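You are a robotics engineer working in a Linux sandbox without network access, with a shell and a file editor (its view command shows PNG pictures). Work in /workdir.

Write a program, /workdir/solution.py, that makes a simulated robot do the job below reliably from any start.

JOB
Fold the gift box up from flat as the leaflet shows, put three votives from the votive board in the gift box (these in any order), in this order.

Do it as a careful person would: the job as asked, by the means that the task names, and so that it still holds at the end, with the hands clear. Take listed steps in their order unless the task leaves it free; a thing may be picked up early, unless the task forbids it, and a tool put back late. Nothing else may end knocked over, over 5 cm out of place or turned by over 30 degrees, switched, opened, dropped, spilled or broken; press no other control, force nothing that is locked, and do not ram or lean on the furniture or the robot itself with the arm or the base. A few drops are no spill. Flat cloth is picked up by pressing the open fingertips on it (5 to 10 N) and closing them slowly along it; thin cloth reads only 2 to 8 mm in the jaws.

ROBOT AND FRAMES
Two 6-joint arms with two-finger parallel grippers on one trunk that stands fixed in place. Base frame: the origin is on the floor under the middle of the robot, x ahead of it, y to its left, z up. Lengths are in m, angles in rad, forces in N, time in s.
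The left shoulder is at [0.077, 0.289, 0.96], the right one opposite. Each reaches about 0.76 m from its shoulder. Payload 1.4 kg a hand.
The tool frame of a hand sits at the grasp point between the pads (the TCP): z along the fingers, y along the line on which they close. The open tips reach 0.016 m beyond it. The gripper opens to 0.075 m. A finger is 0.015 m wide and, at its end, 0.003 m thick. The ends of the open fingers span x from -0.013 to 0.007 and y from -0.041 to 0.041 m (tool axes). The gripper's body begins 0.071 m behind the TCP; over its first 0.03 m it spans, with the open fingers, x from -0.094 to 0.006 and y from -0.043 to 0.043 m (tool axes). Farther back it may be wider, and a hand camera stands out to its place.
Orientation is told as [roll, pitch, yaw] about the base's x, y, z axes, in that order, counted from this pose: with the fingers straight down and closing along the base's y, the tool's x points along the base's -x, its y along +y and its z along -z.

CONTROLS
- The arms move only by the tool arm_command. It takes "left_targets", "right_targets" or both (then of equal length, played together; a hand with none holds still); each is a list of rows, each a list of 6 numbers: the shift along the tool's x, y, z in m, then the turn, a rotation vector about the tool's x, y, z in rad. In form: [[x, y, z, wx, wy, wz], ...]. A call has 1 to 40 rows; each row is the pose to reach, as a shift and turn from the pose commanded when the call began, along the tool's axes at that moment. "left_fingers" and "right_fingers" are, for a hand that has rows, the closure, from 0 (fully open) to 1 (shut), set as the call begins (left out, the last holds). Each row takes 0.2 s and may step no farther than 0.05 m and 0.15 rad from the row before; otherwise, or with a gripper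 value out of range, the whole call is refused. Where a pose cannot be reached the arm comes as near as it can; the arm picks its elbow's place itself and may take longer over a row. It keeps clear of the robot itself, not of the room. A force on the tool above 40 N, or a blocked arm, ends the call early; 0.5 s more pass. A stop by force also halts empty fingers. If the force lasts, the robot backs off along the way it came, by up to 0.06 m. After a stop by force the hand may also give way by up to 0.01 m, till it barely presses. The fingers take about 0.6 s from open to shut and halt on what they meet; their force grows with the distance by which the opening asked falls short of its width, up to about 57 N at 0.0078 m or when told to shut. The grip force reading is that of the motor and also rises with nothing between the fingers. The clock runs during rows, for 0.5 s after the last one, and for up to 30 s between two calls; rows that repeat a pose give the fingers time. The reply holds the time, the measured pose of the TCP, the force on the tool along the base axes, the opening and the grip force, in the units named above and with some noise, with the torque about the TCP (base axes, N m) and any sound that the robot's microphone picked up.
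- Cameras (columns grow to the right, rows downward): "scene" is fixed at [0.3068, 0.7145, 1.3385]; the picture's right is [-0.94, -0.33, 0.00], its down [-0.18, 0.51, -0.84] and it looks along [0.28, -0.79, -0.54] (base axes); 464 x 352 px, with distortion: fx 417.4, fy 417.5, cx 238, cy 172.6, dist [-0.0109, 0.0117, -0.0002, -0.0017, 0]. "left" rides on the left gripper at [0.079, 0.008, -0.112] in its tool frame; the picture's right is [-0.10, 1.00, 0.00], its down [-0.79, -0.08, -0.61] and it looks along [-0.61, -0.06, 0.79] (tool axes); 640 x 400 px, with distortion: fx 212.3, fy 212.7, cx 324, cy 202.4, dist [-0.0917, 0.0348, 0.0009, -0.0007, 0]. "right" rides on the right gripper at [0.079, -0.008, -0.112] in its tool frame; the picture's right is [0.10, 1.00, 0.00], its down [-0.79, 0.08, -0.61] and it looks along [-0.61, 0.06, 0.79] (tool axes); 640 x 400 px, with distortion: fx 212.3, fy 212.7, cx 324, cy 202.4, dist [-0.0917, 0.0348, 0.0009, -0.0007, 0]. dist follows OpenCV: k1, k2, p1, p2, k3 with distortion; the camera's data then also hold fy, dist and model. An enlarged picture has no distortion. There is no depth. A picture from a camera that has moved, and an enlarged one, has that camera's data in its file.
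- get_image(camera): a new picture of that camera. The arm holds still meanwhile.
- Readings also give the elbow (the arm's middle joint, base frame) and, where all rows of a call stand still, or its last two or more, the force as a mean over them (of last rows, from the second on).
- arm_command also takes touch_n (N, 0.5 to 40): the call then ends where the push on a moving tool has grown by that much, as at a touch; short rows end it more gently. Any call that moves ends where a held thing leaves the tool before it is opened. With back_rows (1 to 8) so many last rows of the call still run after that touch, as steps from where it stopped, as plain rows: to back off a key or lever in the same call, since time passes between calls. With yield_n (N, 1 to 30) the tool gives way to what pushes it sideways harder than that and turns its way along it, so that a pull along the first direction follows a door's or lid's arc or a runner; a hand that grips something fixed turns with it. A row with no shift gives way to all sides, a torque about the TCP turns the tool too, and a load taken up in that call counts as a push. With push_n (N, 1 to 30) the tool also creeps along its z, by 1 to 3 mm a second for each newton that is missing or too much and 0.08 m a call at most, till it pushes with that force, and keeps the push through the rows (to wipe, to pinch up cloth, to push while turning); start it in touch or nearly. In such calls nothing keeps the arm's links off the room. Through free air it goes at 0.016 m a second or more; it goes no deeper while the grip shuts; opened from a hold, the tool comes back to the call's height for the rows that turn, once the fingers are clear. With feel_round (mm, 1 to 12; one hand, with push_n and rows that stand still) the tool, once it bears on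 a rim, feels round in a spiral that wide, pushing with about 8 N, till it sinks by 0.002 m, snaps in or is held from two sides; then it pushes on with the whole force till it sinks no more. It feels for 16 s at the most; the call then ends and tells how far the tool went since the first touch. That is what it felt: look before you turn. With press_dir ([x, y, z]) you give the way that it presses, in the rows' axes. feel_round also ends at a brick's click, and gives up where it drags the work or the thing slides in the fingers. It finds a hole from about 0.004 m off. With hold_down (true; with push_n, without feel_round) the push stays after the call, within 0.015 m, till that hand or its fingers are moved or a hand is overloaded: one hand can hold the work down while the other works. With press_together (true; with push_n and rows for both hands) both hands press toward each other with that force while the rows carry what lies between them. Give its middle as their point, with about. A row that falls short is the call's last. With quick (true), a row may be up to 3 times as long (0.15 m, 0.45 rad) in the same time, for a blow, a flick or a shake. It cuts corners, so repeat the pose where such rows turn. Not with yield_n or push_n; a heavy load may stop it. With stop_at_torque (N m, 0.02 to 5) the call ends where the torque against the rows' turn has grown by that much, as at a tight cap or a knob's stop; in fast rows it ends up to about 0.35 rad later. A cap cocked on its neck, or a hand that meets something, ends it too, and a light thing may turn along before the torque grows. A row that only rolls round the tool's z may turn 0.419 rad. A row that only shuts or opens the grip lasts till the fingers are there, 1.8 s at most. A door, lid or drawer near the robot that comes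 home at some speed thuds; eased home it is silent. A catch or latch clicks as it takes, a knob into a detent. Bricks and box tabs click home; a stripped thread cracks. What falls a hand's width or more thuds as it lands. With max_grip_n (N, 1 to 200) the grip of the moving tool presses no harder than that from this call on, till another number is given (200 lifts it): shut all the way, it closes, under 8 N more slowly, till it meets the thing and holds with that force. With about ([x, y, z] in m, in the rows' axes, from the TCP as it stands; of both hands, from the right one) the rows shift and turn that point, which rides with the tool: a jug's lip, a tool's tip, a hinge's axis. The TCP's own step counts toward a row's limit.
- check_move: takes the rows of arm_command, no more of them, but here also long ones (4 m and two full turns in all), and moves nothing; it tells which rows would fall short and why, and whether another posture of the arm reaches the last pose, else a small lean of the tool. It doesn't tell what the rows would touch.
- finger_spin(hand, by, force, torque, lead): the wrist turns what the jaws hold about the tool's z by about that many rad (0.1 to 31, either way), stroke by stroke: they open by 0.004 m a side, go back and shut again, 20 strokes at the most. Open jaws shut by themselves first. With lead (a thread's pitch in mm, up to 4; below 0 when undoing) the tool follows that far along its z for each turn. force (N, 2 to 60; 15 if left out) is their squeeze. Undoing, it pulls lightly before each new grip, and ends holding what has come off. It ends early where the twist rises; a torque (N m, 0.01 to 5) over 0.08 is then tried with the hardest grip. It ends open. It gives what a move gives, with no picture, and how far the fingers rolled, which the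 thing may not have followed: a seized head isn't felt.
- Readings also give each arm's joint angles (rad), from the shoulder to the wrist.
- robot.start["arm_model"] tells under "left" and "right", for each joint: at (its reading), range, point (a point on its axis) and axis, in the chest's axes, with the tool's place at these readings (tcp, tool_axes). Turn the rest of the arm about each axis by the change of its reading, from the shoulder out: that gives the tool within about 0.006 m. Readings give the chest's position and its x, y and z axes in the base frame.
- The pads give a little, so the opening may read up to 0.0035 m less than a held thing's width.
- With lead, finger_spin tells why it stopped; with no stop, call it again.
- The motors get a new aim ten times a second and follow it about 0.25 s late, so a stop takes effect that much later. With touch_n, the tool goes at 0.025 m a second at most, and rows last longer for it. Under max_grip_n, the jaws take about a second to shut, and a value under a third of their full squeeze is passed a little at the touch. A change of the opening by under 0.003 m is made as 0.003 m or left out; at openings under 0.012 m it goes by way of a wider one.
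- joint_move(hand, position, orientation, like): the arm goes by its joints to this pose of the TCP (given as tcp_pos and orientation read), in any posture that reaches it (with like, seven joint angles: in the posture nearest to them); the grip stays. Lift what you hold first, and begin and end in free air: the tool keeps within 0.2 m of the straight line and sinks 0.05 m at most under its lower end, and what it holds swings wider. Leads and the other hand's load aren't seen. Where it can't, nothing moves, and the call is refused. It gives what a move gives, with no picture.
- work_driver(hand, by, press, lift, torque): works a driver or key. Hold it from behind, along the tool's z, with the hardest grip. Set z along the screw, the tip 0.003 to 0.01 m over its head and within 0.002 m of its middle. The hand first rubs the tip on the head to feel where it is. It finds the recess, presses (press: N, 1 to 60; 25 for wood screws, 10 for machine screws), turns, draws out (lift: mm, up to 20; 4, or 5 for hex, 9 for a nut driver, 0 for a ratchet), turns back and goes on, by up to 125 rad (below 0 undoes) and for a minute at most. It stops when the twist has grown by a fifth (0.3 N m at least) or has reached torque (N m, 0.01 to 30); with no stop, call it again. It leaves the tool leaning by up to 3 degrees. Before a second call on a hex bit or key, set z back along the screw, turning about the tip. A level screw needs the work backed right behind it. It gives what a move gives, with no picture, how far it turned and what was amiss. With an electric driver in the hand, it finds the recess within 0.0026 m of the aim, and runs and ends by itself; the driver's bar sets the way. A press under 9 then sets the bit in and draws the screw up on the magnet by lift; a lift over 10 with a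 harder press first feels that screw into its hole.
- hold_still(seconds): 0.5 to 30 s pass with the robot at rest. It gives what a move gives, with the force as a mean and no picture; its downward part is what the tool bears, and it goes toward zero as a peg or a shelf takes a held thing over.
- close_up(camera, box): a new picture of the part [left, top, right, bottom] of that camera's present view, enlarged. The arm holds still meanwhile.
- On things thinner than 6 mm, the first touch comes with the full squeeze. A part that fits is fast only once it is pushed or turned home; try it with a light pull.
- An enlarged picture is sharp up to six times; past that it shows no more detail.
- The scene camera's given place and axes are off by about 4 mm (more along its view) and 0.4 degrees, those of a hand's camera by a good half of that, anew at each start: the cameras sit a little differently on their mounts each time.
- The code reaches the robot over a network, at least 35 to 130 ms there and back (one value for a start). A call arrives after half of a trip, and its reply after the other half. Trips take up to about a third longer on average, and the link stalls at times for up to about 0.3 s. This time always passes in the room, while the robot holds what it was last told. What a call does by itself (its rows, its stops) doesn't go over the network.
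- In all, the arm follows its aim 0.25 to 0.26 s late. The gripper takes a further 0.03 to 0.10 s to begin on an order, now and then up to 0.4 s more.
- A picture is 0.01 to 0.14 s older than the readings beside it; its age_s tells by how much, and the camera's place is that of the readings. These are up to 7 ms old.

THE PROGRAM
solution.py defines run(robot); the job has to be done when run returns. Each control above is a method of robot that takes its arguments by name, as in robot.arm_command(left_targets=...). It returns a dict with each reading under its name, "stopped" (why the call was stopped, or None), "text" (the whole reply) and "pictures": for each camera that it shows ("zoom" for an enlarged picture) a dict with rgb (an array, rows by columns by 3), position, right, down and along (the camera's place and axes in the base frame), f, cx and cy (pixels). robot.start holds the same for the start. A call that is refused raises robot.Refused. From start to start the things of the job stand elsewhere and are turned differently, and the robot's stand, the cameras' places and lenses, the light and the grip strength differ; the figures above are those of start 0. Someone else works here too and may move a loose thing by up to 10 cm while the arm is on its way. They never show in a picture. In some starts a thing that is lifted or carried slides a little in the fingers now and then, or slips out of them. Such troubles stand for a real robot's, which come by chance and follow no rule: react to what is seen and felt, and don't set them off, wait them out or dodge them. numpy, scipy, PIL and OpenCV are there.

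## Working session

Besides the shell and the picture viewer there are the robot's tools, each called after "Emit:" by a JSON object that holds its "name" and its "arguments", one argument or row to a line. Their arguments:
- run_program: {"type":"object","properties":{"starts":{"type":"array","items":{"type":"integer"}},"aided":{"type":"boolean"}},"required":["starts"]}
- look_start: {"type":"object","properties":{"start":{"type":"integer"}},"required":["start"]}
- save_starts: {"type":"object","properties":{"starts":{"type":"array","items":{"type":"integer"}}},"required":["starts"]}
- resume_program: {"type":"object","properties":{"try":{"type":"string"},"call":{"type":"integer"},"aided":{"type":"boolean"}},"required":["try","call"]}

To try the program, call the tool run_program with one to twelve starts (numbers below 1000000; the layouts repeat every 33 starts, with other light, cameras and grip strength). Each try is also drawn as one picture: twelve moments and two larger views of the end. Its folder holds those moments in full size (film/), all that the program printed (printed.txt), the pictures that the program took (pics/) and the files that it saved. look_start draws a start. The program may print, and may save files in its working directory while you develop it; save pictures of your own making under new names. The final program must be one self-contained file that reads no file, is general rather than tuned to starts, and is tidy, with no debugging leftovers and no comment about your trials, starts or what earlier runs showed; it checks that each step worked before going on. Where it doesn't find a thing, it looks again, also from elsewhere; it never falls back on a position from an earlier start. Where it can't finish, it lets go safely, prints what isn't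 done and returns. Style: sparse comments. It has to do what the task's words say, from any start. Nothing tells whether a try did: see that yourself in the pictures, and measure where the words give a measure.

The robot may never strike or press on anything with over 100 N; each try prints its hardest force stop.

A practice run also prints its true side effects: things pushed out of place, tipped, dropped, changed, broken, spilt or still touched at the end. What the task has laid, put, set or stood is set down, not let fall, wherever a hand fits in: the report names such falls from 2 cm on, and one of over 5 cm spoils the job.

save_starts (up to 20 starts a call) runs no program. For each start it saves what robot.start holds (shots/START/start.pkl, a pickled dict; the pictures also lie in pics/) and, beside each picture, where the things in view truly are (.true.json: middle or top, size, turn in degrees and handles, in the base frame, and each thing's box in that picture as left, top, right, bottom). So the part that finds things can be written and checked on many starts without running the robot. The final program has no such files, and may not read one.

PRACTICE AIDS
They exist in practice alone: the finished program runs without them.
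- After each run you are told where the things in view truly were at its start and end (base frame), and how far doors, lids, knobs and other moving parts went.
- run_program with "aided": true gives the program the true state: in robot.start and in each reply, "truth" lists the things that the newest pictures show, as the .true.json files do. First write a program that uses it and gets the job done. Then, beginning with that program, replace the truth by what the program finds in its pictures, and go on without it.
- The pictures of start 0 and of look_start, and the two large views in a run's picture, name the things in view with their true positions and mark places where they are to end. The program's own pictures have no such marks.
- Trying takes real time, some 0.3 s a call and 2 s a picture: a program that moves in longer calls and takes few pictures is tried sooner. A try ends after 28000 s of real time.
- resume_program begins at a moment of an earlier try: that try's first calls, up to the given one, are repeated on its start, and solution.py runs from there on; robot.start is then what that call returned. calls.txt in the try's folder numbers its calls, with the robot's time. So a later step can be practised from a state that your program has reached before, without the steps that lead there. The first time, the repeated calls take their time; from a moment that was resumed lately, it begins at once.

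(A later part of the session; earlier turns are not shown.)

```bash
cd /workdir; cat src/job3.py
```

```text
END = ("outer", -1)


class Ends(Walls):
    """Closes the box's left end with the left hand while the right one holds the box."""
    closed = 0

    def end_stance(self, frame):
        """How easily both arms work at this place, with the left hand's lean and the right hand's hold."""
        K = crease(frame, END, 15)
        spots = ((165, 75, 30), (98, 5, 30), (0, 90, 30), (-22, 19, 0))
        left = [(min(self.arms[L].ease(*[hand(K, (0, -r, z), 180, lean, -t) for r, z, t in spots]), 1.0) - 0.012 * lean, lean)
                for lean in (0, 8, 16)]
        right = []
        for u, z, lean in ((50, 18, 33), (55, 24, 40), (45, 30, 48)) + (() if self.closed else ((75, 20, 42),)):
            hold = hand(WORLD, (u, -57, z), 180, lean)
            bend = self.arms[R].ease(frame @ hold, pose(p=UP * 0.06) @ frame @ hold)
            cramp = min(self.room(frame @ hold, 32, self.board) - 0.005, 0)
            right.append((min(bend, 1.0) - 0.005 * lean + 30 * cramp, (u, z, lean)))
        ear = min(self.arms[L].ease(self.ear_pose(frame, 1, -10)), 0.8)
        left, right = max(left), max(right)
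        return left[0] + right[0] + 0.4 * ear, left[1], right[1]

    def end_place(self):
        def merit(place):
            outline = self.outline(place)
            leftward = max(outline[:, 1].max() - self.left_y + 0.05, 0)
            return self.end_stance(self.framed(place))[0] - 0.3 * leftward - 25 * self.crowding(outline)

        def clear_of_stand(place):
            motors = apply(self.ear_pose(self.framed(place), -1, -36, 14, 18), [(-0.07, y, -0.073) for y in (-0.03, 0.03)])
            return place + (max(STAND_X + 0.04 - motors[:, 0].min(), 0), 0, 0)

        places = [self.near_place(y, yaw, 0.058 if yaw > -80 else 0.07) for yaw in (-88, -78, -68) for y in (0.16, 0.1, 0.04)]
        return max(map(clear_of_stand, places), key=merit)

    def hold(self):
        """The right hand takes the front wall and presses the box to the table."""
        arm, box = self.arms[R], self.box
        _, self.lean, (u, z, lean) = self.end_stance(box.frame); print('end stance',self.lean,u,z,lean)  #DEV

        # A long wall that leans inward blocks the ear and the flap.
        def at(z):
            v = -57 - min(z, 50) * np.cos(np.radians(box.angle("wall", -1)))
            return hand(box.frame, (u, v, z), 180, lean, 0 if self.closed else -1.8)

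        self.fly(R, arm.eased(at(95), 0.5), fingers={R: 32}, max_grip_n=200)
        if not self.look(R):
            raise Trouble("the box is not where it was")
        self.go({R: [at(62), at(z)]}, step=0.015)
        self.settle(R, 0.002)
        if not 0.8 < self.grip(R, 30, 4) < 6:
            raise Trouble("the right hand missed the wall")
        self.held = arm.tip
        self.bear_down()
        self.anchor = box.x[:2] - arm.tip[:2, 3]; rep(self,'held',R)  #DEV

    def bear_down(self):
        self.send({R: [q for share in (0.25, 0.5, 0.75, 1) for q in self.arms[R].plan([self.held], share * -20 * UP, 1, 1)]})

    def push(self, path, force, step=0.008, **options):
        """The left hand pushes along path while the right one leans against it."""
        aims = self.arms[L].plan(path, force, step, 0.08)
        return self.send({L: aims, R: self.arms[R].plan([self.held], -20 * UP - 0.6 * force * (1, 1, 0), 1, 1)}, **options)

    def most_head(self, frame, p):
        """How far the left wrist can turn the hand round at p (mm)."""
        return min(bearing(apply(frame, np.divide(p, 1000)) - self.arms[L].chain.point[0]) - bearing(frame[:, 0]) + 104, 180)

    def ear_pose(self, frame, s, degrees, z=14, gap=0):
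        """Shut fingers behind an ear that stands at that angle, with their tip leading."""
        c, n = np.cos(np.radians(degrees)), np.sin(np.radians(degrees))
        out, onward = np.array([-c, -s * n, 0]), np.array([n, -s * c, 0])
        p = (-99.8, s * 56.5, z) + np.interp(degrees, (90, 150), (35, 39)) * out - (4 + gap) * onward
        head = min(180 if s < 0 else np.clip(90 + degrees, 60, 180), self.most_head(frame, p))
        lead = 0.28 if s < 0 else np.interp(degrees, (45, 120), (0.1, 0.28))
        return frame @ pose(rot(np.cross(onward, UP) * lead) @ hand(WORLD, p, head)[:3, :3], p / 1000)

    def tuck_ear(self, s):
        arm, box, name = self.arms[L], self.box, ("ear", s, -1)

        def at(*spot):
            return arm.eased(self.ear_pose(box.frame, s, *spot), 0.55)

        stops = (-36, 0, 45, 90, 125, 149)
        self.fly(L, at(stops[0], 85, 18), fingers={L: 0}, max_grip_n=10)
        self.go({L: at(stops[0], 14, 18)}, step=0.015); rep(self,'behind')  #DEV
        for start, stop in zip(stops, stops[1:]):
            a = np.radians(stop)
            force = box.frame[:3, :3] @ (np.sin(a), -s * np.cos(a), 0) * (1.5 + stop / 80) + UP * 0.5
            self.push([at(a) for a in np.arange(stop, start, -15)[::-1]], force); rep(self,f'ear{stop}')  #DEV
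        self.go({L: [at(125), at(100, 16, 6), at(80, 30, 8), at(80, 80, 8)]}, step=0.02)
        box.expect(name, 88, 3)

    def square_back_wall(self):
        """Pushes the wall in until its ear stops it, then out again by as much as the flap needs."""
        arm, B = self.arms[L], self.box.frame

        def at(v, z):
            return arm.eased(hand(B, (-60, v, z), self.most_head(B, (-60, 56, 0))), 0.6)

        def face(finger):
            corners = [(x, finger * arm.opening / 2, -h) for h in (0, 13) for x in (5, -5 - 0.9 * h)]
            return apply(inv(B) @ arm.tip, np.array(corners) / 1000)[:, 1] * 1000

        self.fly(L, at(66, 85), fingers={L: 44}, max_grip_n=200)
        self.go({L: at(64, 41)}, step=0.015)
        self.push([at(36, 41)], -1.5 * B[:3, 1]); rep(self,'squared')  #DEV
        v = self.finger_in(B, 0)[1] + face(-1).min() - face(1).max()
        self.go({L: [at(v - 6, 41), at(v, 41)]}, step=0.008)
        self.settle(L, 0.001); rep(self,'spread')  #DEV
        self.go({L: [at(v - 18, 42), at(v - 18, 85)]}, step=0.02)
        self.box.expect(("wall", 1), 88, 3)
        self.box.expect(("wall", -1), 88, 3)

    def ears_out(self):
        """The sides whose ears still show against the table, seen from above the end."""
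        box, out = self.box, []
        self.fly(L, self.stand(L, (-85, 0, 85), 0), fingers={L: WIDE}, max_grip_n=200)
        view = self.view(L)
        self.look(L, view)
        to_camera = inv(view.place(box.x)[0])
        for s in (-1, 1):
            x, covers = box.x.copy(), []
            for degrees in (88, 30, 15, 0, -15, -30):
                x[CREASE["ear", s, -1]] = np.radians(degrees)
                covers.append(view.overlap(x, to_camera))
            out += [s] * bool(max(covers) > covers[0] + 350); print('  ears',s,np.round(np.array(covers)-covers[0]))  #DEV
        return out

    def tuck_ears(self):
        out = (-1, 1)
        for _ in range(3):
            for s in out:
                self.tuck_ear(s)
            if not self.closed:
                self.square_back_wall()
            out = self.ears_out()
            if not out:
                return
        raise Trouble("an ear does not stay in")

    def at_end(self, r, z, tilt, opening, finger):
        """Puts the outer (1) or the inner finger (-1) r mm outside the end's crease; the fingers point inward by tilt."""
        return by_finger(hand(crease(self.box.frame, END, 15), (0, -r, z), 180, self.lean, -tilt), finger, opening)

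    def inward(self, inward, down):
        return self.box.frame[:3, 0] * inward - UP * down

    def raise_flap(self):
        """The box is lifted so that a finger gets under the flap, which it then swings up."""
        box, at, right = self.box, self.at_end, self.arms[R]
        self.fly(L, at(130, 70, 30, 70, 1), fingers={L: 70}, max_grip_n=200)
        pivot = pose(box.frame[:3, :3], self.held[:3, 3])
        self.go({R: self.held})
        self.go({R: pose(p=UP * 0.033) @ pivot @ pose(rot((0, 0.075, 0))) @ inv(pivot) @ self.held}, step=0.012)
        self.settle(R, 0.003, 2); rep(self,'lifted',R)  #DEV
        self.go({L: [at(r, z, 30, 70, 1) for r, z in ((124, 25), (112, 5), (98, 5))]}, step=0.01)
        self.settle(L); rep(self,'under')  #DEV
        if right.opening > 0.8:
            self.go({R: self.held}, step=0.008)
        if right.opening < 0.8 or right.tip[2, 3] > self.held[2, 3] + 0.008:
            print('  LOST HOLD',right.opening,right.tip[2,3]-self.held[2,3])  #DEV
            self.go({L: [at(r, z, 30, 70, 1) for r, z in ((135, 10), (150, 85))]}, step=0.015)
            self.release(R, 32, 0.07)
            box.forget(PLACE, (0.015, 0.015, 0.11))
            return self.hold()
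        self.bear_down(); rep(self,'landed',R)  #DEV
        box.x[:2] = right.tip[:2, 3] + self.anchor
        arc = ((95, 22), (87, 38), (73, 53), (56, 68), (38, 80), (18, 88), (0, 90))
        self.push([at(r, z, 30, 70, 1) for r, z in arc], self.inward(0.5, -1)); rep(self,'raised')  #DEV
        self.push([at(r, z, 30, 70, 1) for r, z in ((40, 90), (90, 90), (150, 85))], np.zeros(3), 0.02)
        box.expect(END, 48, 15)
        box.forget(PLACE, (0.005, 0.005, 0.04))
        self.look(L); rep(self,'off')  #DEV
        self.anchor = box.x[:2] - right.tip[:2, 3]

    def roll_flap(self):
        """The inner finger rolls the flap over the ears and down into the box."""
        at = self.at_end
        for name, degrees in ((END, 65), (("top", -1), 45), (("inner", -1), 35)):
            self.box.expect(name, degrees, 25)
        self.go({L: [at(118, 102, 30, 44, -1), at(81, 37, 30, 44, -1)]}, fingers={L: 44}, step=0.02, max_grip_n=200)
        self.push([at(r, z, 30, 44, -1) for r, z in ((68, 38), (54, 56), (40, 71), (18, 76), (3, 75))], self.inward(1.5, -1)); rep(self,'upright')  #DEV
        for degrees, newtons in ((5, 5), (15, 7), (30, 7), (45, 7), (60, 8), (75, 8), (90, 9), (100, 9)):
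            c, n = np.cos(np.radians(degrees + 2)), np.sin(np.radians(degrees + 2))
            self.push([at(-21 * n, 54.5 + 21 * c, 28, 44, -1)], self.inward(max(newtons * c, 2.5), newtons * n)); rep(self,f'c2_{degrees}')  #DEV
        for z, tilt, opening, down in ((47, 18, 36, 8), (44, 8, 29, 8), (36, 5, 27, 6), (27, 3, 26, 5), (18, 0, 24, 4)):
            self.push([at(-22, z, tilt, opening, -1)], self.inward(1.5, down), fingers={L: opening}, max_grip_n=200); rep(self,f'c3_{z}')  #DEV

    def click_home(self):
        """Squeezes the double wall flat; then the fingers slide down it and drag its tabs into the slots."""
        arm, at = self.arms[L], self.at_end
        for newtons in (7, 12, 5, 16, 7, 10):
            self.push([at(-7, 26, 0, 0, 1)], UP)
            if self.grip(L, 40, 10) < 7:
                break
            rep(self,'squeezed')  #DEV
            self.push([at(-5, 28, 0, 0, 1)], np.zeros(3), fingers={L: 13}, max_grip_n=200, hold=2); rep(self,'eased')  #DEV
            self.grip(L, newtons, 10); rep(self,'light')  #DEV
            squeeze = max(self.last["left_grip_force"], newtons)
            for more in (3, 8, 13):
                if self.clicks < 2 and arm.opening < 11.5 and arm.tip[2, 3] > self.box.x[2] + 0.012:
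                    self.push([at(-5, 22, 0, 0, 1)], -min(squeeze + more, 30) * UP, 0.004); rep(self,'slid')  #DEV
            self.push([arm.tip], np.zeros(3))
            if self.clicks >= 2:
                break
            self.send({L: [arm.aim]}, 2, {L: 14}, max_grip_n=200)
        middle = self.finger_in(crease(self.box.frame, END), 0)[1]
        self.release(L, 28, 0.075)
        if self.clicks < 2:
            raise Trouble("an end wall does not click home")
        return middle

    def press_top(self, middle):
        arm, K = self.arms[L], crease(self.box.frame, END)

        def at(z):
            return arm.eased(hand(K, (0, middle + 1, z), 90), 0.7)

        self.fly(L, at(78), fingers={L: 0}, max_grip_n=10)
        self.settle(L)
        self.go({L: at(56)}, step=0.005)
        for newtons in (11, 22, 0):
            self.push([at(56)], -newtons * UP, hold=1); rep(self,f'top{newtons}')  #DEV
        self.go({L: at(90)}, step=0.015)

    def close_end(self, number):
        box = self.box
        if self.closed >= number:
            return
        self.find_board()
        self.carry(L, self.end_place(), 0.06)
        self.sight(L, ((-130, -20, 110), 90, 5))
        self.park(L)
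        if box.cov[OFFSET[R], OFFSET[R]].trace() > 0.003:
            self.calibrate(R, (((170, -40, 150), 140, 25), ((120, -10, 110), 160, 35), ((70, -10, 85), 175, 35)))
        self.hold(); state(self,'held')  #DEV
        # A flap that stays down is blocked by an ear.
        for _ in range(3):
            if box.angle(*END) < 25:
                self.tuck_ears(); state(self,'ears')  #DEV
                self.raise_flap()
        if box.angle(*END) < 25:
            raise Trouble("an end flap stays down")
        self.clicks = 0; state(self,'flap')  #DEV
        self.roll_flap(); state(self,'rolled')  #DEV
        self.press_top(self.click_home())
        for name in (END, ("top", -1), ("inner", -1), ("wall", -1), ("wall", 1)):
            box.expect(name, 90, 1)
        self.closed += 1
        if self.closed == 1:
            box.swap_ends(); FLIP[0] = not FLIP[0]  #DEV
        self.park(L)
        self.release(R, 32, 0.08)
        self.park(R); state(self,'end')  #DEV
```

```bash
cd /workdir; cat src/job2.py; cat src/job4.py
```

```text
class Walls(Bench):
    """Raises the long walls with one hand."""
    ROLL = 27

    def finger_in(self, frame, finger):
        arm = self.arms[L]
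        return apply(inv(frame) @ arm.tip, (0, finger * arm.opening / 2000, 0)) * 1000

    def stance(self, frame, s, folding, least_lean=4):
        """How much of the needed force the arm has for a wall, with the crease frame and the lean that give it."""
        arm, found = self.arms[L], []
        for lean in (3, -6, 10, 18) if folding else (least_lean, 11, 18):
            for u in (-40, -65, -85, 0, 40):
                K = crease(frame, ("wall", s), -s * u)
                if folding:
                    poses = [hand(K, (0, y, z), 90 + 90 * s, lean, s * t) for y, z, t in ((-28, 70, 0), (15, 45, 15), (42, 20, 12))]
                    force = -25 * UP
                else:
                    poses = [by_finger(hand(K, (0, 16, 3), 90 + 90 * s, lean, s * t), -s, 68) for t in (-3, self.ROLL + 3)]
                    force = np.r_[K[:3, 1] * 3.5 - UP * 28, 0, -s * 0.04, 0]
                found.append((min(arm.strength(T, force) for T in poses), K, lean))
                if found[-1][0] > 1.12:
                    return found[-1]
        return max(found, key=lambda f: f[0])

    def stroke(self, s, squeeze, thrust, least_lean=4):
        """One finger holds the card down inside the crease, the other takes the wall's edge; the hand rolls over."""
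        arm, box, inner, roll = self.arms[L], self.box, -s, self.ROLL
        share, K, lean = self.stance(box.frame, s, False, least_lean)
        if not share:
            raise Trouble("a long wall is out of reach")
        angle = np.radians(box.angle("wall", s))
        edge, height = 53 * np.cos(angle), 53 * np.sin(angle)
        opening = min(WIDE - 0.5, edge + 24)
        y = min(18, opening - edge - 3.5)

        def at(y, z, tilt, opening):
            return by_finger(hand(K, (0, y, z), 90 + 90 * s, lean, inner * tilt), inner, opening)

        def press(down, inward, share):
            return {L: np.r_[K[:3, 1] * inward - UP * down, 0, inner * (share - 0.5) * arm.opening / 1000, 0]}

        above, before = 14 + max(height, 0), box.frame
        self.fly(L, at(y, above + 25, 3, opening), fingers={L: opening}, max_grip_n=200)
        self.go({L: at(y, above, 3, opening)}, step=0.02)
        if not self.look(L) or np.linalg.norm((box.frame - before)[:3, 3]) > 0.015:
            return
        K = box.frame @ inv(before) @ K
        box.forget(PLACE, (0.012, 0.012, 0.06))
        box.expect(("wall", s), min(np.degrees(angle) + 15, 60), 15)
        self.go({L: at(y, 8, 3, opening)}, step=0.01)
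        self.settle(L, 0.001); rep(self,'hover')  #DEV
        self.go({L: at(y, -1, 3, opening)}, step=0.003)
        z = self.finger_in(K, inner)[2]
        self.go({L: at(y, z, 3, opening)}, press(28, 2, 0.85)); rep(self,'press')  #DEV
        self.go({L: at(y, z, 3, y + edge)}, press(28, thrust + 0.5, 0.85), fingers={L: 0}, max_grip_n=squeeze, hold=4); rep(self,'shut')  #DEV
        y = self.finger_in(K, inner)[1]
        for tilt, turn in ((roll / 2, 0.04), (roll, 0.025)):
            self.go({L: at(y, z, -tilt, arm.opening - 1.5)}, press(28, thrust, 1.1), turn=turn); rep(self,f'roll{tilt:.0f}')  #DEV
        width = np.inf
        for _ in range(4 if angle > 0.43 else 0):
            if not 25 < arm.opening < width - 1:
                break
            width, y = arm.opening, self.finger_in(K, inner)[1]
            self.go({L: at(y, z, -roll, width - 10)}, press(18, 3, 1.0), fingers={L: 0}, max_grip_n=20); rep(self,'close')  #DEV
        y = self.finger_in(K, inner)[1]
        self.go({L: at(y, z, -roll, WIDE)}, press(20, -1, 1.0), fingers={L: WIDE}, step=0.015, max_grip_n=200); rep(self,'open')  #DEV
        y = self.finger_in(K, inner)[1]
        self.go({L: at(y, z, -roll, WIDE)}, press(3, -1, 1.0))
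        self.go({L: [at(y, z + 12, -roll, WIDE), at(y + 5, 75, -3, WIDE)]}, step=0.03); rep(self,'off')  #DEV

    def overfold(self, s, newtons):
        """Takes a half raised wall by its edge and presses it down onto the base, so that it springs back upright."""
        arm, box = self.arms[L], self.box
        share, K, lean = self.stance(box.frame, s, True)
        if not share:
            raise Trouble("a long wall is out of reach")
        angle = np.radians(box.angle("wall", s) - 2)

        def at(y, z, tilt=0):
            return hand(K, (0, y, z), 90 + 90 * s, lean, s * tilt)

        def arc(degrees, tilt=15):
            return at(-45 * np.cos(np.radians(degrees)), 1 + 45 * np.sin(np.radians(degrees)), tilt)

        def press(down, inward):
            return {L: K[:3, 1] * inward - UP * down}

        y, z = -45 * np.cos(angle), 53 * np.sin(angle) - 8
        self.fly(L, at(y, z + 35), fingers={L: 30}, max_grip_n=200)
        self.go({L: at(y, z)}, step=0.015)
        self.settle(L)
        self.grip(L, 25, 4); rep(self,'pinch')  #DEV
        box.forget(PLACE, (0.015, 0.015, 0.11))
        box.expect(("wall", s), 86, 10)
        for e in (-1, 1):
            box.expect(("ear", s, e), -25, 12)
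        self.go({L: arc(86, 0)}, press(6, 1), step=0.008); rep(self,'up')  #DEV
        self.go({L: arc(90, 5)}, press(20, 1), step=0.008); rep(self,'90')  #DEV
        self.go({L: arc(110)}, press(22, 4), step=0.006); rep(self,'110')  #DEV
        self.go({L: arc(130)}, press(22, 4), step=0.006, fingers={L: 0}, max_grip_n=12); rep(self,'130')  #DEV
        self.go({L: arc(150)}, press(22, 3), step=0.006, fingers={L: 0}, max_grip_n=8); rep(self,'150')  #DEV
        for down, degrees, tilt in ((26, 155, 10), (29, 160, 5), (31, 165, 0)):
            if down > newtons or self.last["stopped"] or arm.opening < 4:
                break
            self.go({L: arc(degrees, tilt)}, press(down, 2), step=0.006, turn=0.05, hold=1); rep(self,f'p{down}')  #DEV
        self.go({L: [arc(125), arc(100), at(-2, 48)]}, press(3, 0), step=0.012, fingers={L: 18}, max_grip_n=200); rep(self,'back')  #DEV
        self.release(L, 35, 0.04)

    def wall_place(self, s):
        """Where the box is to lie for raising a long wall."""
        place = self.box.x[PLACE]
        if s < 0:
            places = [place] + [self.near_place(place[1] + dy, np.degrees(place[2]), support)
                                for support in (0.075, 0.06, 0.05) for dy in (0, 0.03)]
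        else:
            places = [self.near_place(place[1] + dy, yaw, 0.065) for yaw in (-50, -43, -36) for dy in (0, -0.05)]
        return max(places, key=lambda p: min(1.08, *(self.stance(self.framed(p), s, folding)[0] for folding in (False, True))))

    def raise_wall(self, s):
        box, folds, firm, was_firm = self.box, 0, 0, False
        if s > 0:
            self.find_board()
        place = self.wall_place(s)
        for _ in range(18):
            angle = box.angle("wall", s)
            if folds and (angle > 82 or folds > 1 and angle > 70):
                return
            if s > 0 and not self.is_at(place, 1.8):
                self.carry(L, place, 0.065)
            elif s < 0 and angle < 45 and np.linalg.norm(box.x[:2] - place[:2]) > 0.025:
                self.drag(place)
            if angle > 45:
                self.overfold(s, 28 + 3 * (s > 0 or folds))
                folds += 1
            elif angle > (2.5 if was_firm else 8):
                self.stroke(s, 12, 3.5)
                was_firm = False
            else:
                # An edge that lies flat on the table takes a firmer pinch.
                self.stroke(s, 17 + 3 * min(firm, 2), 6, (4, 8, 11)[firm % 3])
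                firm, was_firm = firm + 1, True
            self.sight(L, ((-70, s * 65, 85), 5, 10), ((-50, s * 40, 110), 30, 10))
            state(self, f'wall{s}')  #DEV
        raise Trouble("a long wall does not stay up")


class Job(Ends):
    """Puts the votives in the box with the right hand."""
    LIFT, OVER = pose(p=(0, 0, 0.075)), pose(p=(0, 0, 0.11))
    LEANS = (3, 12, 22, 30, 36, 42)
    taken_at, placed, site = None, None, None

    def reach(self, p):
        return np.linalg.norm(p - self.arms[R].chain.point[0, :2])

    def way_round(self, p, z, lean, opening, others, frame):
        """The right hand's best pose round a votive at p, after the elbow's bend there (0 if there is none)."""
        arm, found, best = self.arms[R], [], (0.0, None)
        if self.reach(p) > 0.47 + 0.0048 * lean:
            return best
        for swing in (0, 15, -15, 30, -30, 45, -45, 60, -60, 75, -75):
            head = bearing(p - arm.chain.point[0, :2]) + swing
            T = hand(pose(p=np.r_[p, self.box.x[2] + z]), (0, 0, 0), head, lean) @ pose(p=(-0.002, 0, 0.002))
            found.append((min(self.room(T, opening, others, frame), 0.012), T))
        for room, T in sorted(found, key=lambda f: -f[0]):
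            if room > 0.004 and best[0] < BEND:
                bend = arm.ease(T, self.LIFT @ T)
                best = (min(bend, BEND), T) if bend > max(best[0] + 0.04, 0.6) else best
        return best

    def free_slots(self, frame, inside):
        """Places in the box with their costs: the far ones first, and clear of the votives in it."""
        spots = np.array([(u, v, 0) for u in range(-62, 67, 2) for v in (0, 12, -12, 22, -22)])
        slots = apply(frame, spots / 1000)[:, :2]
        gaps = np.min([np.full(len(slots), 56.0)] + [1000 * np.linalg.norm(slots - p, axis=1) for p in inside], 0)
        costs, found = spots[:, 0] + 0.8 * np.abs(spots[:, 1]) + 3 * (56 - gaps), []
        for i in np.argsort(costs):
            if gaps[i] > 50.5 and all(np.linalg.norm(slots[i] - p) > 0.007 for _, p in found):
                found.append((costs[i], slots[i]))
        return found

    def move_plan(self, p, goals, floors, others, frame, leans=LEANS):
        """The easiest way to move a votive to one of the goals: its cost, that goal and the poses that take and put it."""
        takes = [(z, lean, *self.way_round(p, floors[0] + z, lean, 68, others, frame)) for z in (0.018, 0.029) for lean in leans]
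        for cost, goal in goals:
            plans = []
            for z, lean, bend, take in takes:
                other_bend, put = self.way_round(goal, floors[1] + z, lean, 58, others, frame) if bend else (0, None)
                if other_bend:
                    plans.append((cost + lean + 3000 * (z - 0.018) + 150 * (2 * BEND - bend - other_bend), goal, (take, put)))
            if plans:
                return min(plans, key=lambda plan: plan[0])
        return 300, goals[0][1] if goals else p, None

    def box_plan(self, p, outside, inside, frame, leans=LEANS):
        floor = 2 * HALF if self.in_box(p, frame) else BOARD_HEIGHT
        goals = self.free_slots(frame, inside)[:12 + 30 * len(inside) // 2]
        return self.move_plan(p, goals, (floor, 2 * HALF), outside + inside, frame, leans)

    def nearer_plan(self, p, others):
        """For moving a far votive to an empty place on the board."""
        goals = [(0, spot) for spot in sorted(self.board, key=self.reach)
                 if self.reach(spot) < self.reach(p) - 0.04 and all(np.linalg.norm(spot - q) > 0.06 for q in others)]
        return self.move_plan(p, goals, (BOARD_HEIGHT, BOARD_HEIGHT), others, self.box.frame, (30, 42, 47, 52, 57))

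    def fill_cost(self, place):
        frame, outside, inside = self.framed(place), sorted(self.board, key=self.reach), []
        cost = 2000 * self.crowding(self.outline(place))
        while outside:
            plan = self.box_plan(outside.pop(0), outside, inside, frame)
            cost, inside = cost + plan[0], inside + [plan[1]]
        return cost

    def fill_place(self):
        places = [self.near_place(y, yaw, support) for yaw, support in ((-92, 0.072), (-112, 0.1)) for y in (0.12, 0.06, 0.0, -0.06)]
        return min(places, key=self.fill_cost)

    def view_of(self, p, distance):
        """The right hand points at a place on the table from that distance and takes a picture."""
        arm, target = self.arms[R], pose(p=np.r_[p, self.box.x[2] + 0.04])
        stands = [hand(target, (0, 0, 0), bearing(p - arm.chain.point[0, :2]), lean) @ pose(p=(0, 0, -distance)) for lean in range(5, 60, 10)]
        self.fly(R, next((T for T in stands if arm.ease(T) > BEND), stands[-1]), fingers={R: WIDE}, max_grip_n=200)
        return self.view(R)

    def local(self, p, frame):
        return apply(inv(frame), np.r_[p, 0])[:2]

    def in_box(self, p, frame):
        return (np.abs(self.local(p, frame)) < (0.085, 0.045)).all()

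    def contents(self):
        self.box.forget(PLACE, (0.007, 0.007, 0.05))
        view = self.view_of(self.box.x[:2], 0.2)
        if not self.look(R, view):
            self.sight(R)
            view = self.view_of(self.box.x[:2], 0.2)
        return [p for p in self.spot_votives(view) if self.in_box(p, self.box.frame)]

    def loose_votives(self):
        """The votives outside the box, nearest first."""
        middle = self.board.mean(0)
        for p in (middle, self.box.x[:2], middle - (0.05, 0.15), middle + (0.1, 0.1), middle + (-0.12, 0.1)):
            found = [p for p in self.spot_votives(self.view_of(p, 0.22)) if not self.in_box(p, self.box.frame)]
            if found:
                return sorted(found, key=self.reach)
        raise Trouble("a votive is not to be seen")

    def pick(self, p, take):
        """Closes the right hand on the votive at p; tells whether it was there and is held."""
        arm, floor = self.arms[R], 2 * HALF if self.in_box(p, self.box.frame) else BOARD_HEIGHT
        top = np.r_[p, self.box.x[2] + floor + VOTIVE_HEIGHT]; print('stance',np.degrees(np.arccos(-take[2,2])).round(),(take[2,3]-top[2]).round(3))  #DEV
        for back, slack in ((0.07, 0.02), (0, 0.015)):
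            self.fly(R, pose(p=UP * 0.05) @ take @ pose(p=(0, 0, -back)), fingers={R: WIDE}, max_grip_n=200)
            view = self.view(R)
            seen = [q for q in self.votive_tops(view) if np.linalg.norm((q - top)[:2]) < slack]
            if not seen:
                return False
            eye, level = view.place(self.box.x)[0][:3, 3], top[2] + np.clip(seen[0][2] - top[2], -0.1 * back, 0.05 * back)
            found = eye + (seen[0] - eye) * (level - eye[2]) / (seen[0][2] - eye[2])
            take, top = pose(p=found - top) @ take, found
        self.go({R: take}, step=0.012, fingers={R: 68})
        self.settle(R, 0.002, 3); rep(self,'round',R)  #DEV
        if arm.tip[2, 3] < take[2, 3] + 0.008 and 40 < self.grip(R, 25, 48) < 50:
            self.taken_at = take; rep(self,'gripped',R)  #DEV
            return True
        self.release(R, 68, 0.06)
        return False

    def set_down(self, T):
        """Lowers the held votive to T and lets go; tells whether it was still held there."""
        arm = self.arms[R]
        for rise, step in ((self.LIFT[2, 3], 0.02), (0.012, 0.015), (0.003, 0.004)):
            if arm.opening > 40:
                self.go({R: pose(p=UP * rise) @ T}, step=step)
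                self.settle(R, 0.002, 3); rep(self,'moved',R)  #DEV
        held = arm.opening > 40
        if held:
            self.go({R: T}, {R: -2 * UP}, step=0.002); rep(self,'put',R)  #DEV
        self.taken_at = None
        self.release(R, 58, 0.06)
        return held

    def transfer(self, p, take, put):
        """Carries a votive over; it goes back to where it stood if the box has been moved meanwhile."""
        arm, box, before = self.arms[R], self.box, self.box.frame
        into_box, spot = self.in_box(put[:2, 3], before), self.local(put[:2, 3], before)
        if not self.pick(p, take):
            return
        self.placed = [q for q in self.placed if np.linalg.norm(self.local(p, before) - q) > 0.024]
        arrived = not self.go({R: [arm.eased(self.OVER @ T) for T in (self.taken_at, put)]}, step=0.016)["stopped"]
        print('  SAG',((self.arms[R].tip-self.OVER@put)[:3,3]*1e3).round(),[round(t['centre'][2]-.023-.796,3) for t in getattr(self,'truth',[]) if t['name']=='votive' and t['centre'][2]>.79])  #DEV
        if arrived and into_box:
            box.forget(PLACE, (0.006, 0.006, 0.04))
            arrived = self.look(R) and np.linalg.norm((box.frame - before)[:3, 3]) < 0.025
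            put = box.frame @ inv(before) @ put
        if not (arrived and arm.ease(put, self.LIFT @ put)):
            self.set_down(self.taken_at)
        elif self.set_down(put) and into_box:
            self.placed.append(spot)

    def look_over(self, put, inside):
        """Places the box and the votives in it anew, with the arm much as it will be in setting one down."""
        self.fly(R, self.LIFT @ put @ pose(p=(0, 0, -0.02)))
        view = self.view(R)
        self.box.forget(PLACE, (0.006, 0.006, 0.02))
        seen = self.spot_votives(view) if self.look(R, view) else []
        return [next((s for s in seen if np.linalg.norm(s - q) < 0.02), q) for q in inside]

    def move_in(self, p, outside, inside):
        poses = self.box_plan(p, outside, inside, self.box.frame)[2]
        if poses:
            inside = self.look_over(poses[1], inside)
            poses = self.box_plan(p, outside, inside, self.box.frame)[2]
        poses = poses or self.nearer_plan(p, outside + inside)[2] or self.box_plan(p, outside, inside, self.box.frame, (47, 52))[2]
        if poses:
            self.transfer(p, *poses)
        return bool(poses)

    def make_room(self, inside):
        """Moves one of the votives in the box farther along it."""
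        frame = self.box.frame
        for p in inside:
            others = [q for q in inside if q is not p]
            _, goal, poses = self.box_plan(p, [], others, frame)
            if poses and self.local(goal, frame)[0] < self.local(p, frame)[0] - 0.008:
                return self.move_in(p, [], others)
        return False

    def fill(self):
        if self.placed is None:
            self.find_board()
            self.park(L)
            self.site = self.fill_place()
            self.carry(R, self.site, 0.06)
            self.placed = []
        self.calibrate(R, (((70, -50, 190), 140, 20), ((90, -20, 110), 165, 45), ((30, -50, 105), 120, 35), ((-10, 0, 100), 175, 15)))
        self.put_votives_in()

    def put_votives_in(self):
        box = self.box
        for _ in range(12):
            inside = self.contents(); state(self,'fill')  #DEV
            # One that slipped and fell in is taken up again and set down in its place.
            fallen = [p for p in inside if all(np.linalg.norm(self.local(p, box.frame) - q) > 0.024 for q in self.placed)]
            if fallen and len(inside) > len(self.placed):
                if not self.move_in(fallen[0], [], [p for p in inside if p is not fallen[0]]):
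                    self.placed.append(self.local(fallen[0], box.frame))
            elif len(inside) >= 3:
                return
            elif not self.is_at(self.site, 3):
                self.carry(R, self.site, 0.06)
            else:
                loose = self.loose_votives()
                if not any(self.move_in(p, [q for q in loose if q is not p], inside) for p in loose) and not self.make_room(inside):
                    raise Trouble("a votive is out of reach")
        raise Trouble("the votives are not all in the box")

    def let_go(self):
        """Sets down what is held and takes both hands away."""
        for side in SIDES:
            arm = self.arms[side]
            try:
                if side == R and self.taken_at is not None:
                    self.set_down(self.taken_at)
                elif arm.tip[2, 3] < self.box.x[2] + 0.12:
                    self.release(side, min(arm.opening + 20, WIDE), 0.09)
                self.park(side)
            except (Trouble, self.robot.Refused) as why:
                print(f"The {side} hand could not be taken away: {why}")


def work(job):
    steps = [("finding the flat box and the votives", job.survey),
             ("raising the front wall", lambda: job.raise_wall(-1)),
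             ("raising the back wall", lambda: job.raise_wall(1)),
             ("closing the first end", lambda: job.close_end(1)),
             ("closing the second end", lambda: job.close_end(2)),
             ("putting the votives in", job.fill)]
    for i, (name, step) in enumerate(steps):
        for attempt in range(3):
            try:
                if attempt and i:
                    job.find_again()
                step()
                break
            except (Trouble, job.robot.Refused) as why:
                print(f"Trouble in {name}: {why}")
                import traceback;print(traceback.format_exc()[-700:]);state(job,'trouble')  #DEV
                if attempt >= RETRIES[0]: return job.let_go()  #DEV
                job.let_go()
        else:
            print("Not done: " + ", ".join(name for name, _ in steps[i:]))
            return
    job.let_go()
    print("The box is folded and holds three votives.")


def run(robot):
    work(Job(robot))
```

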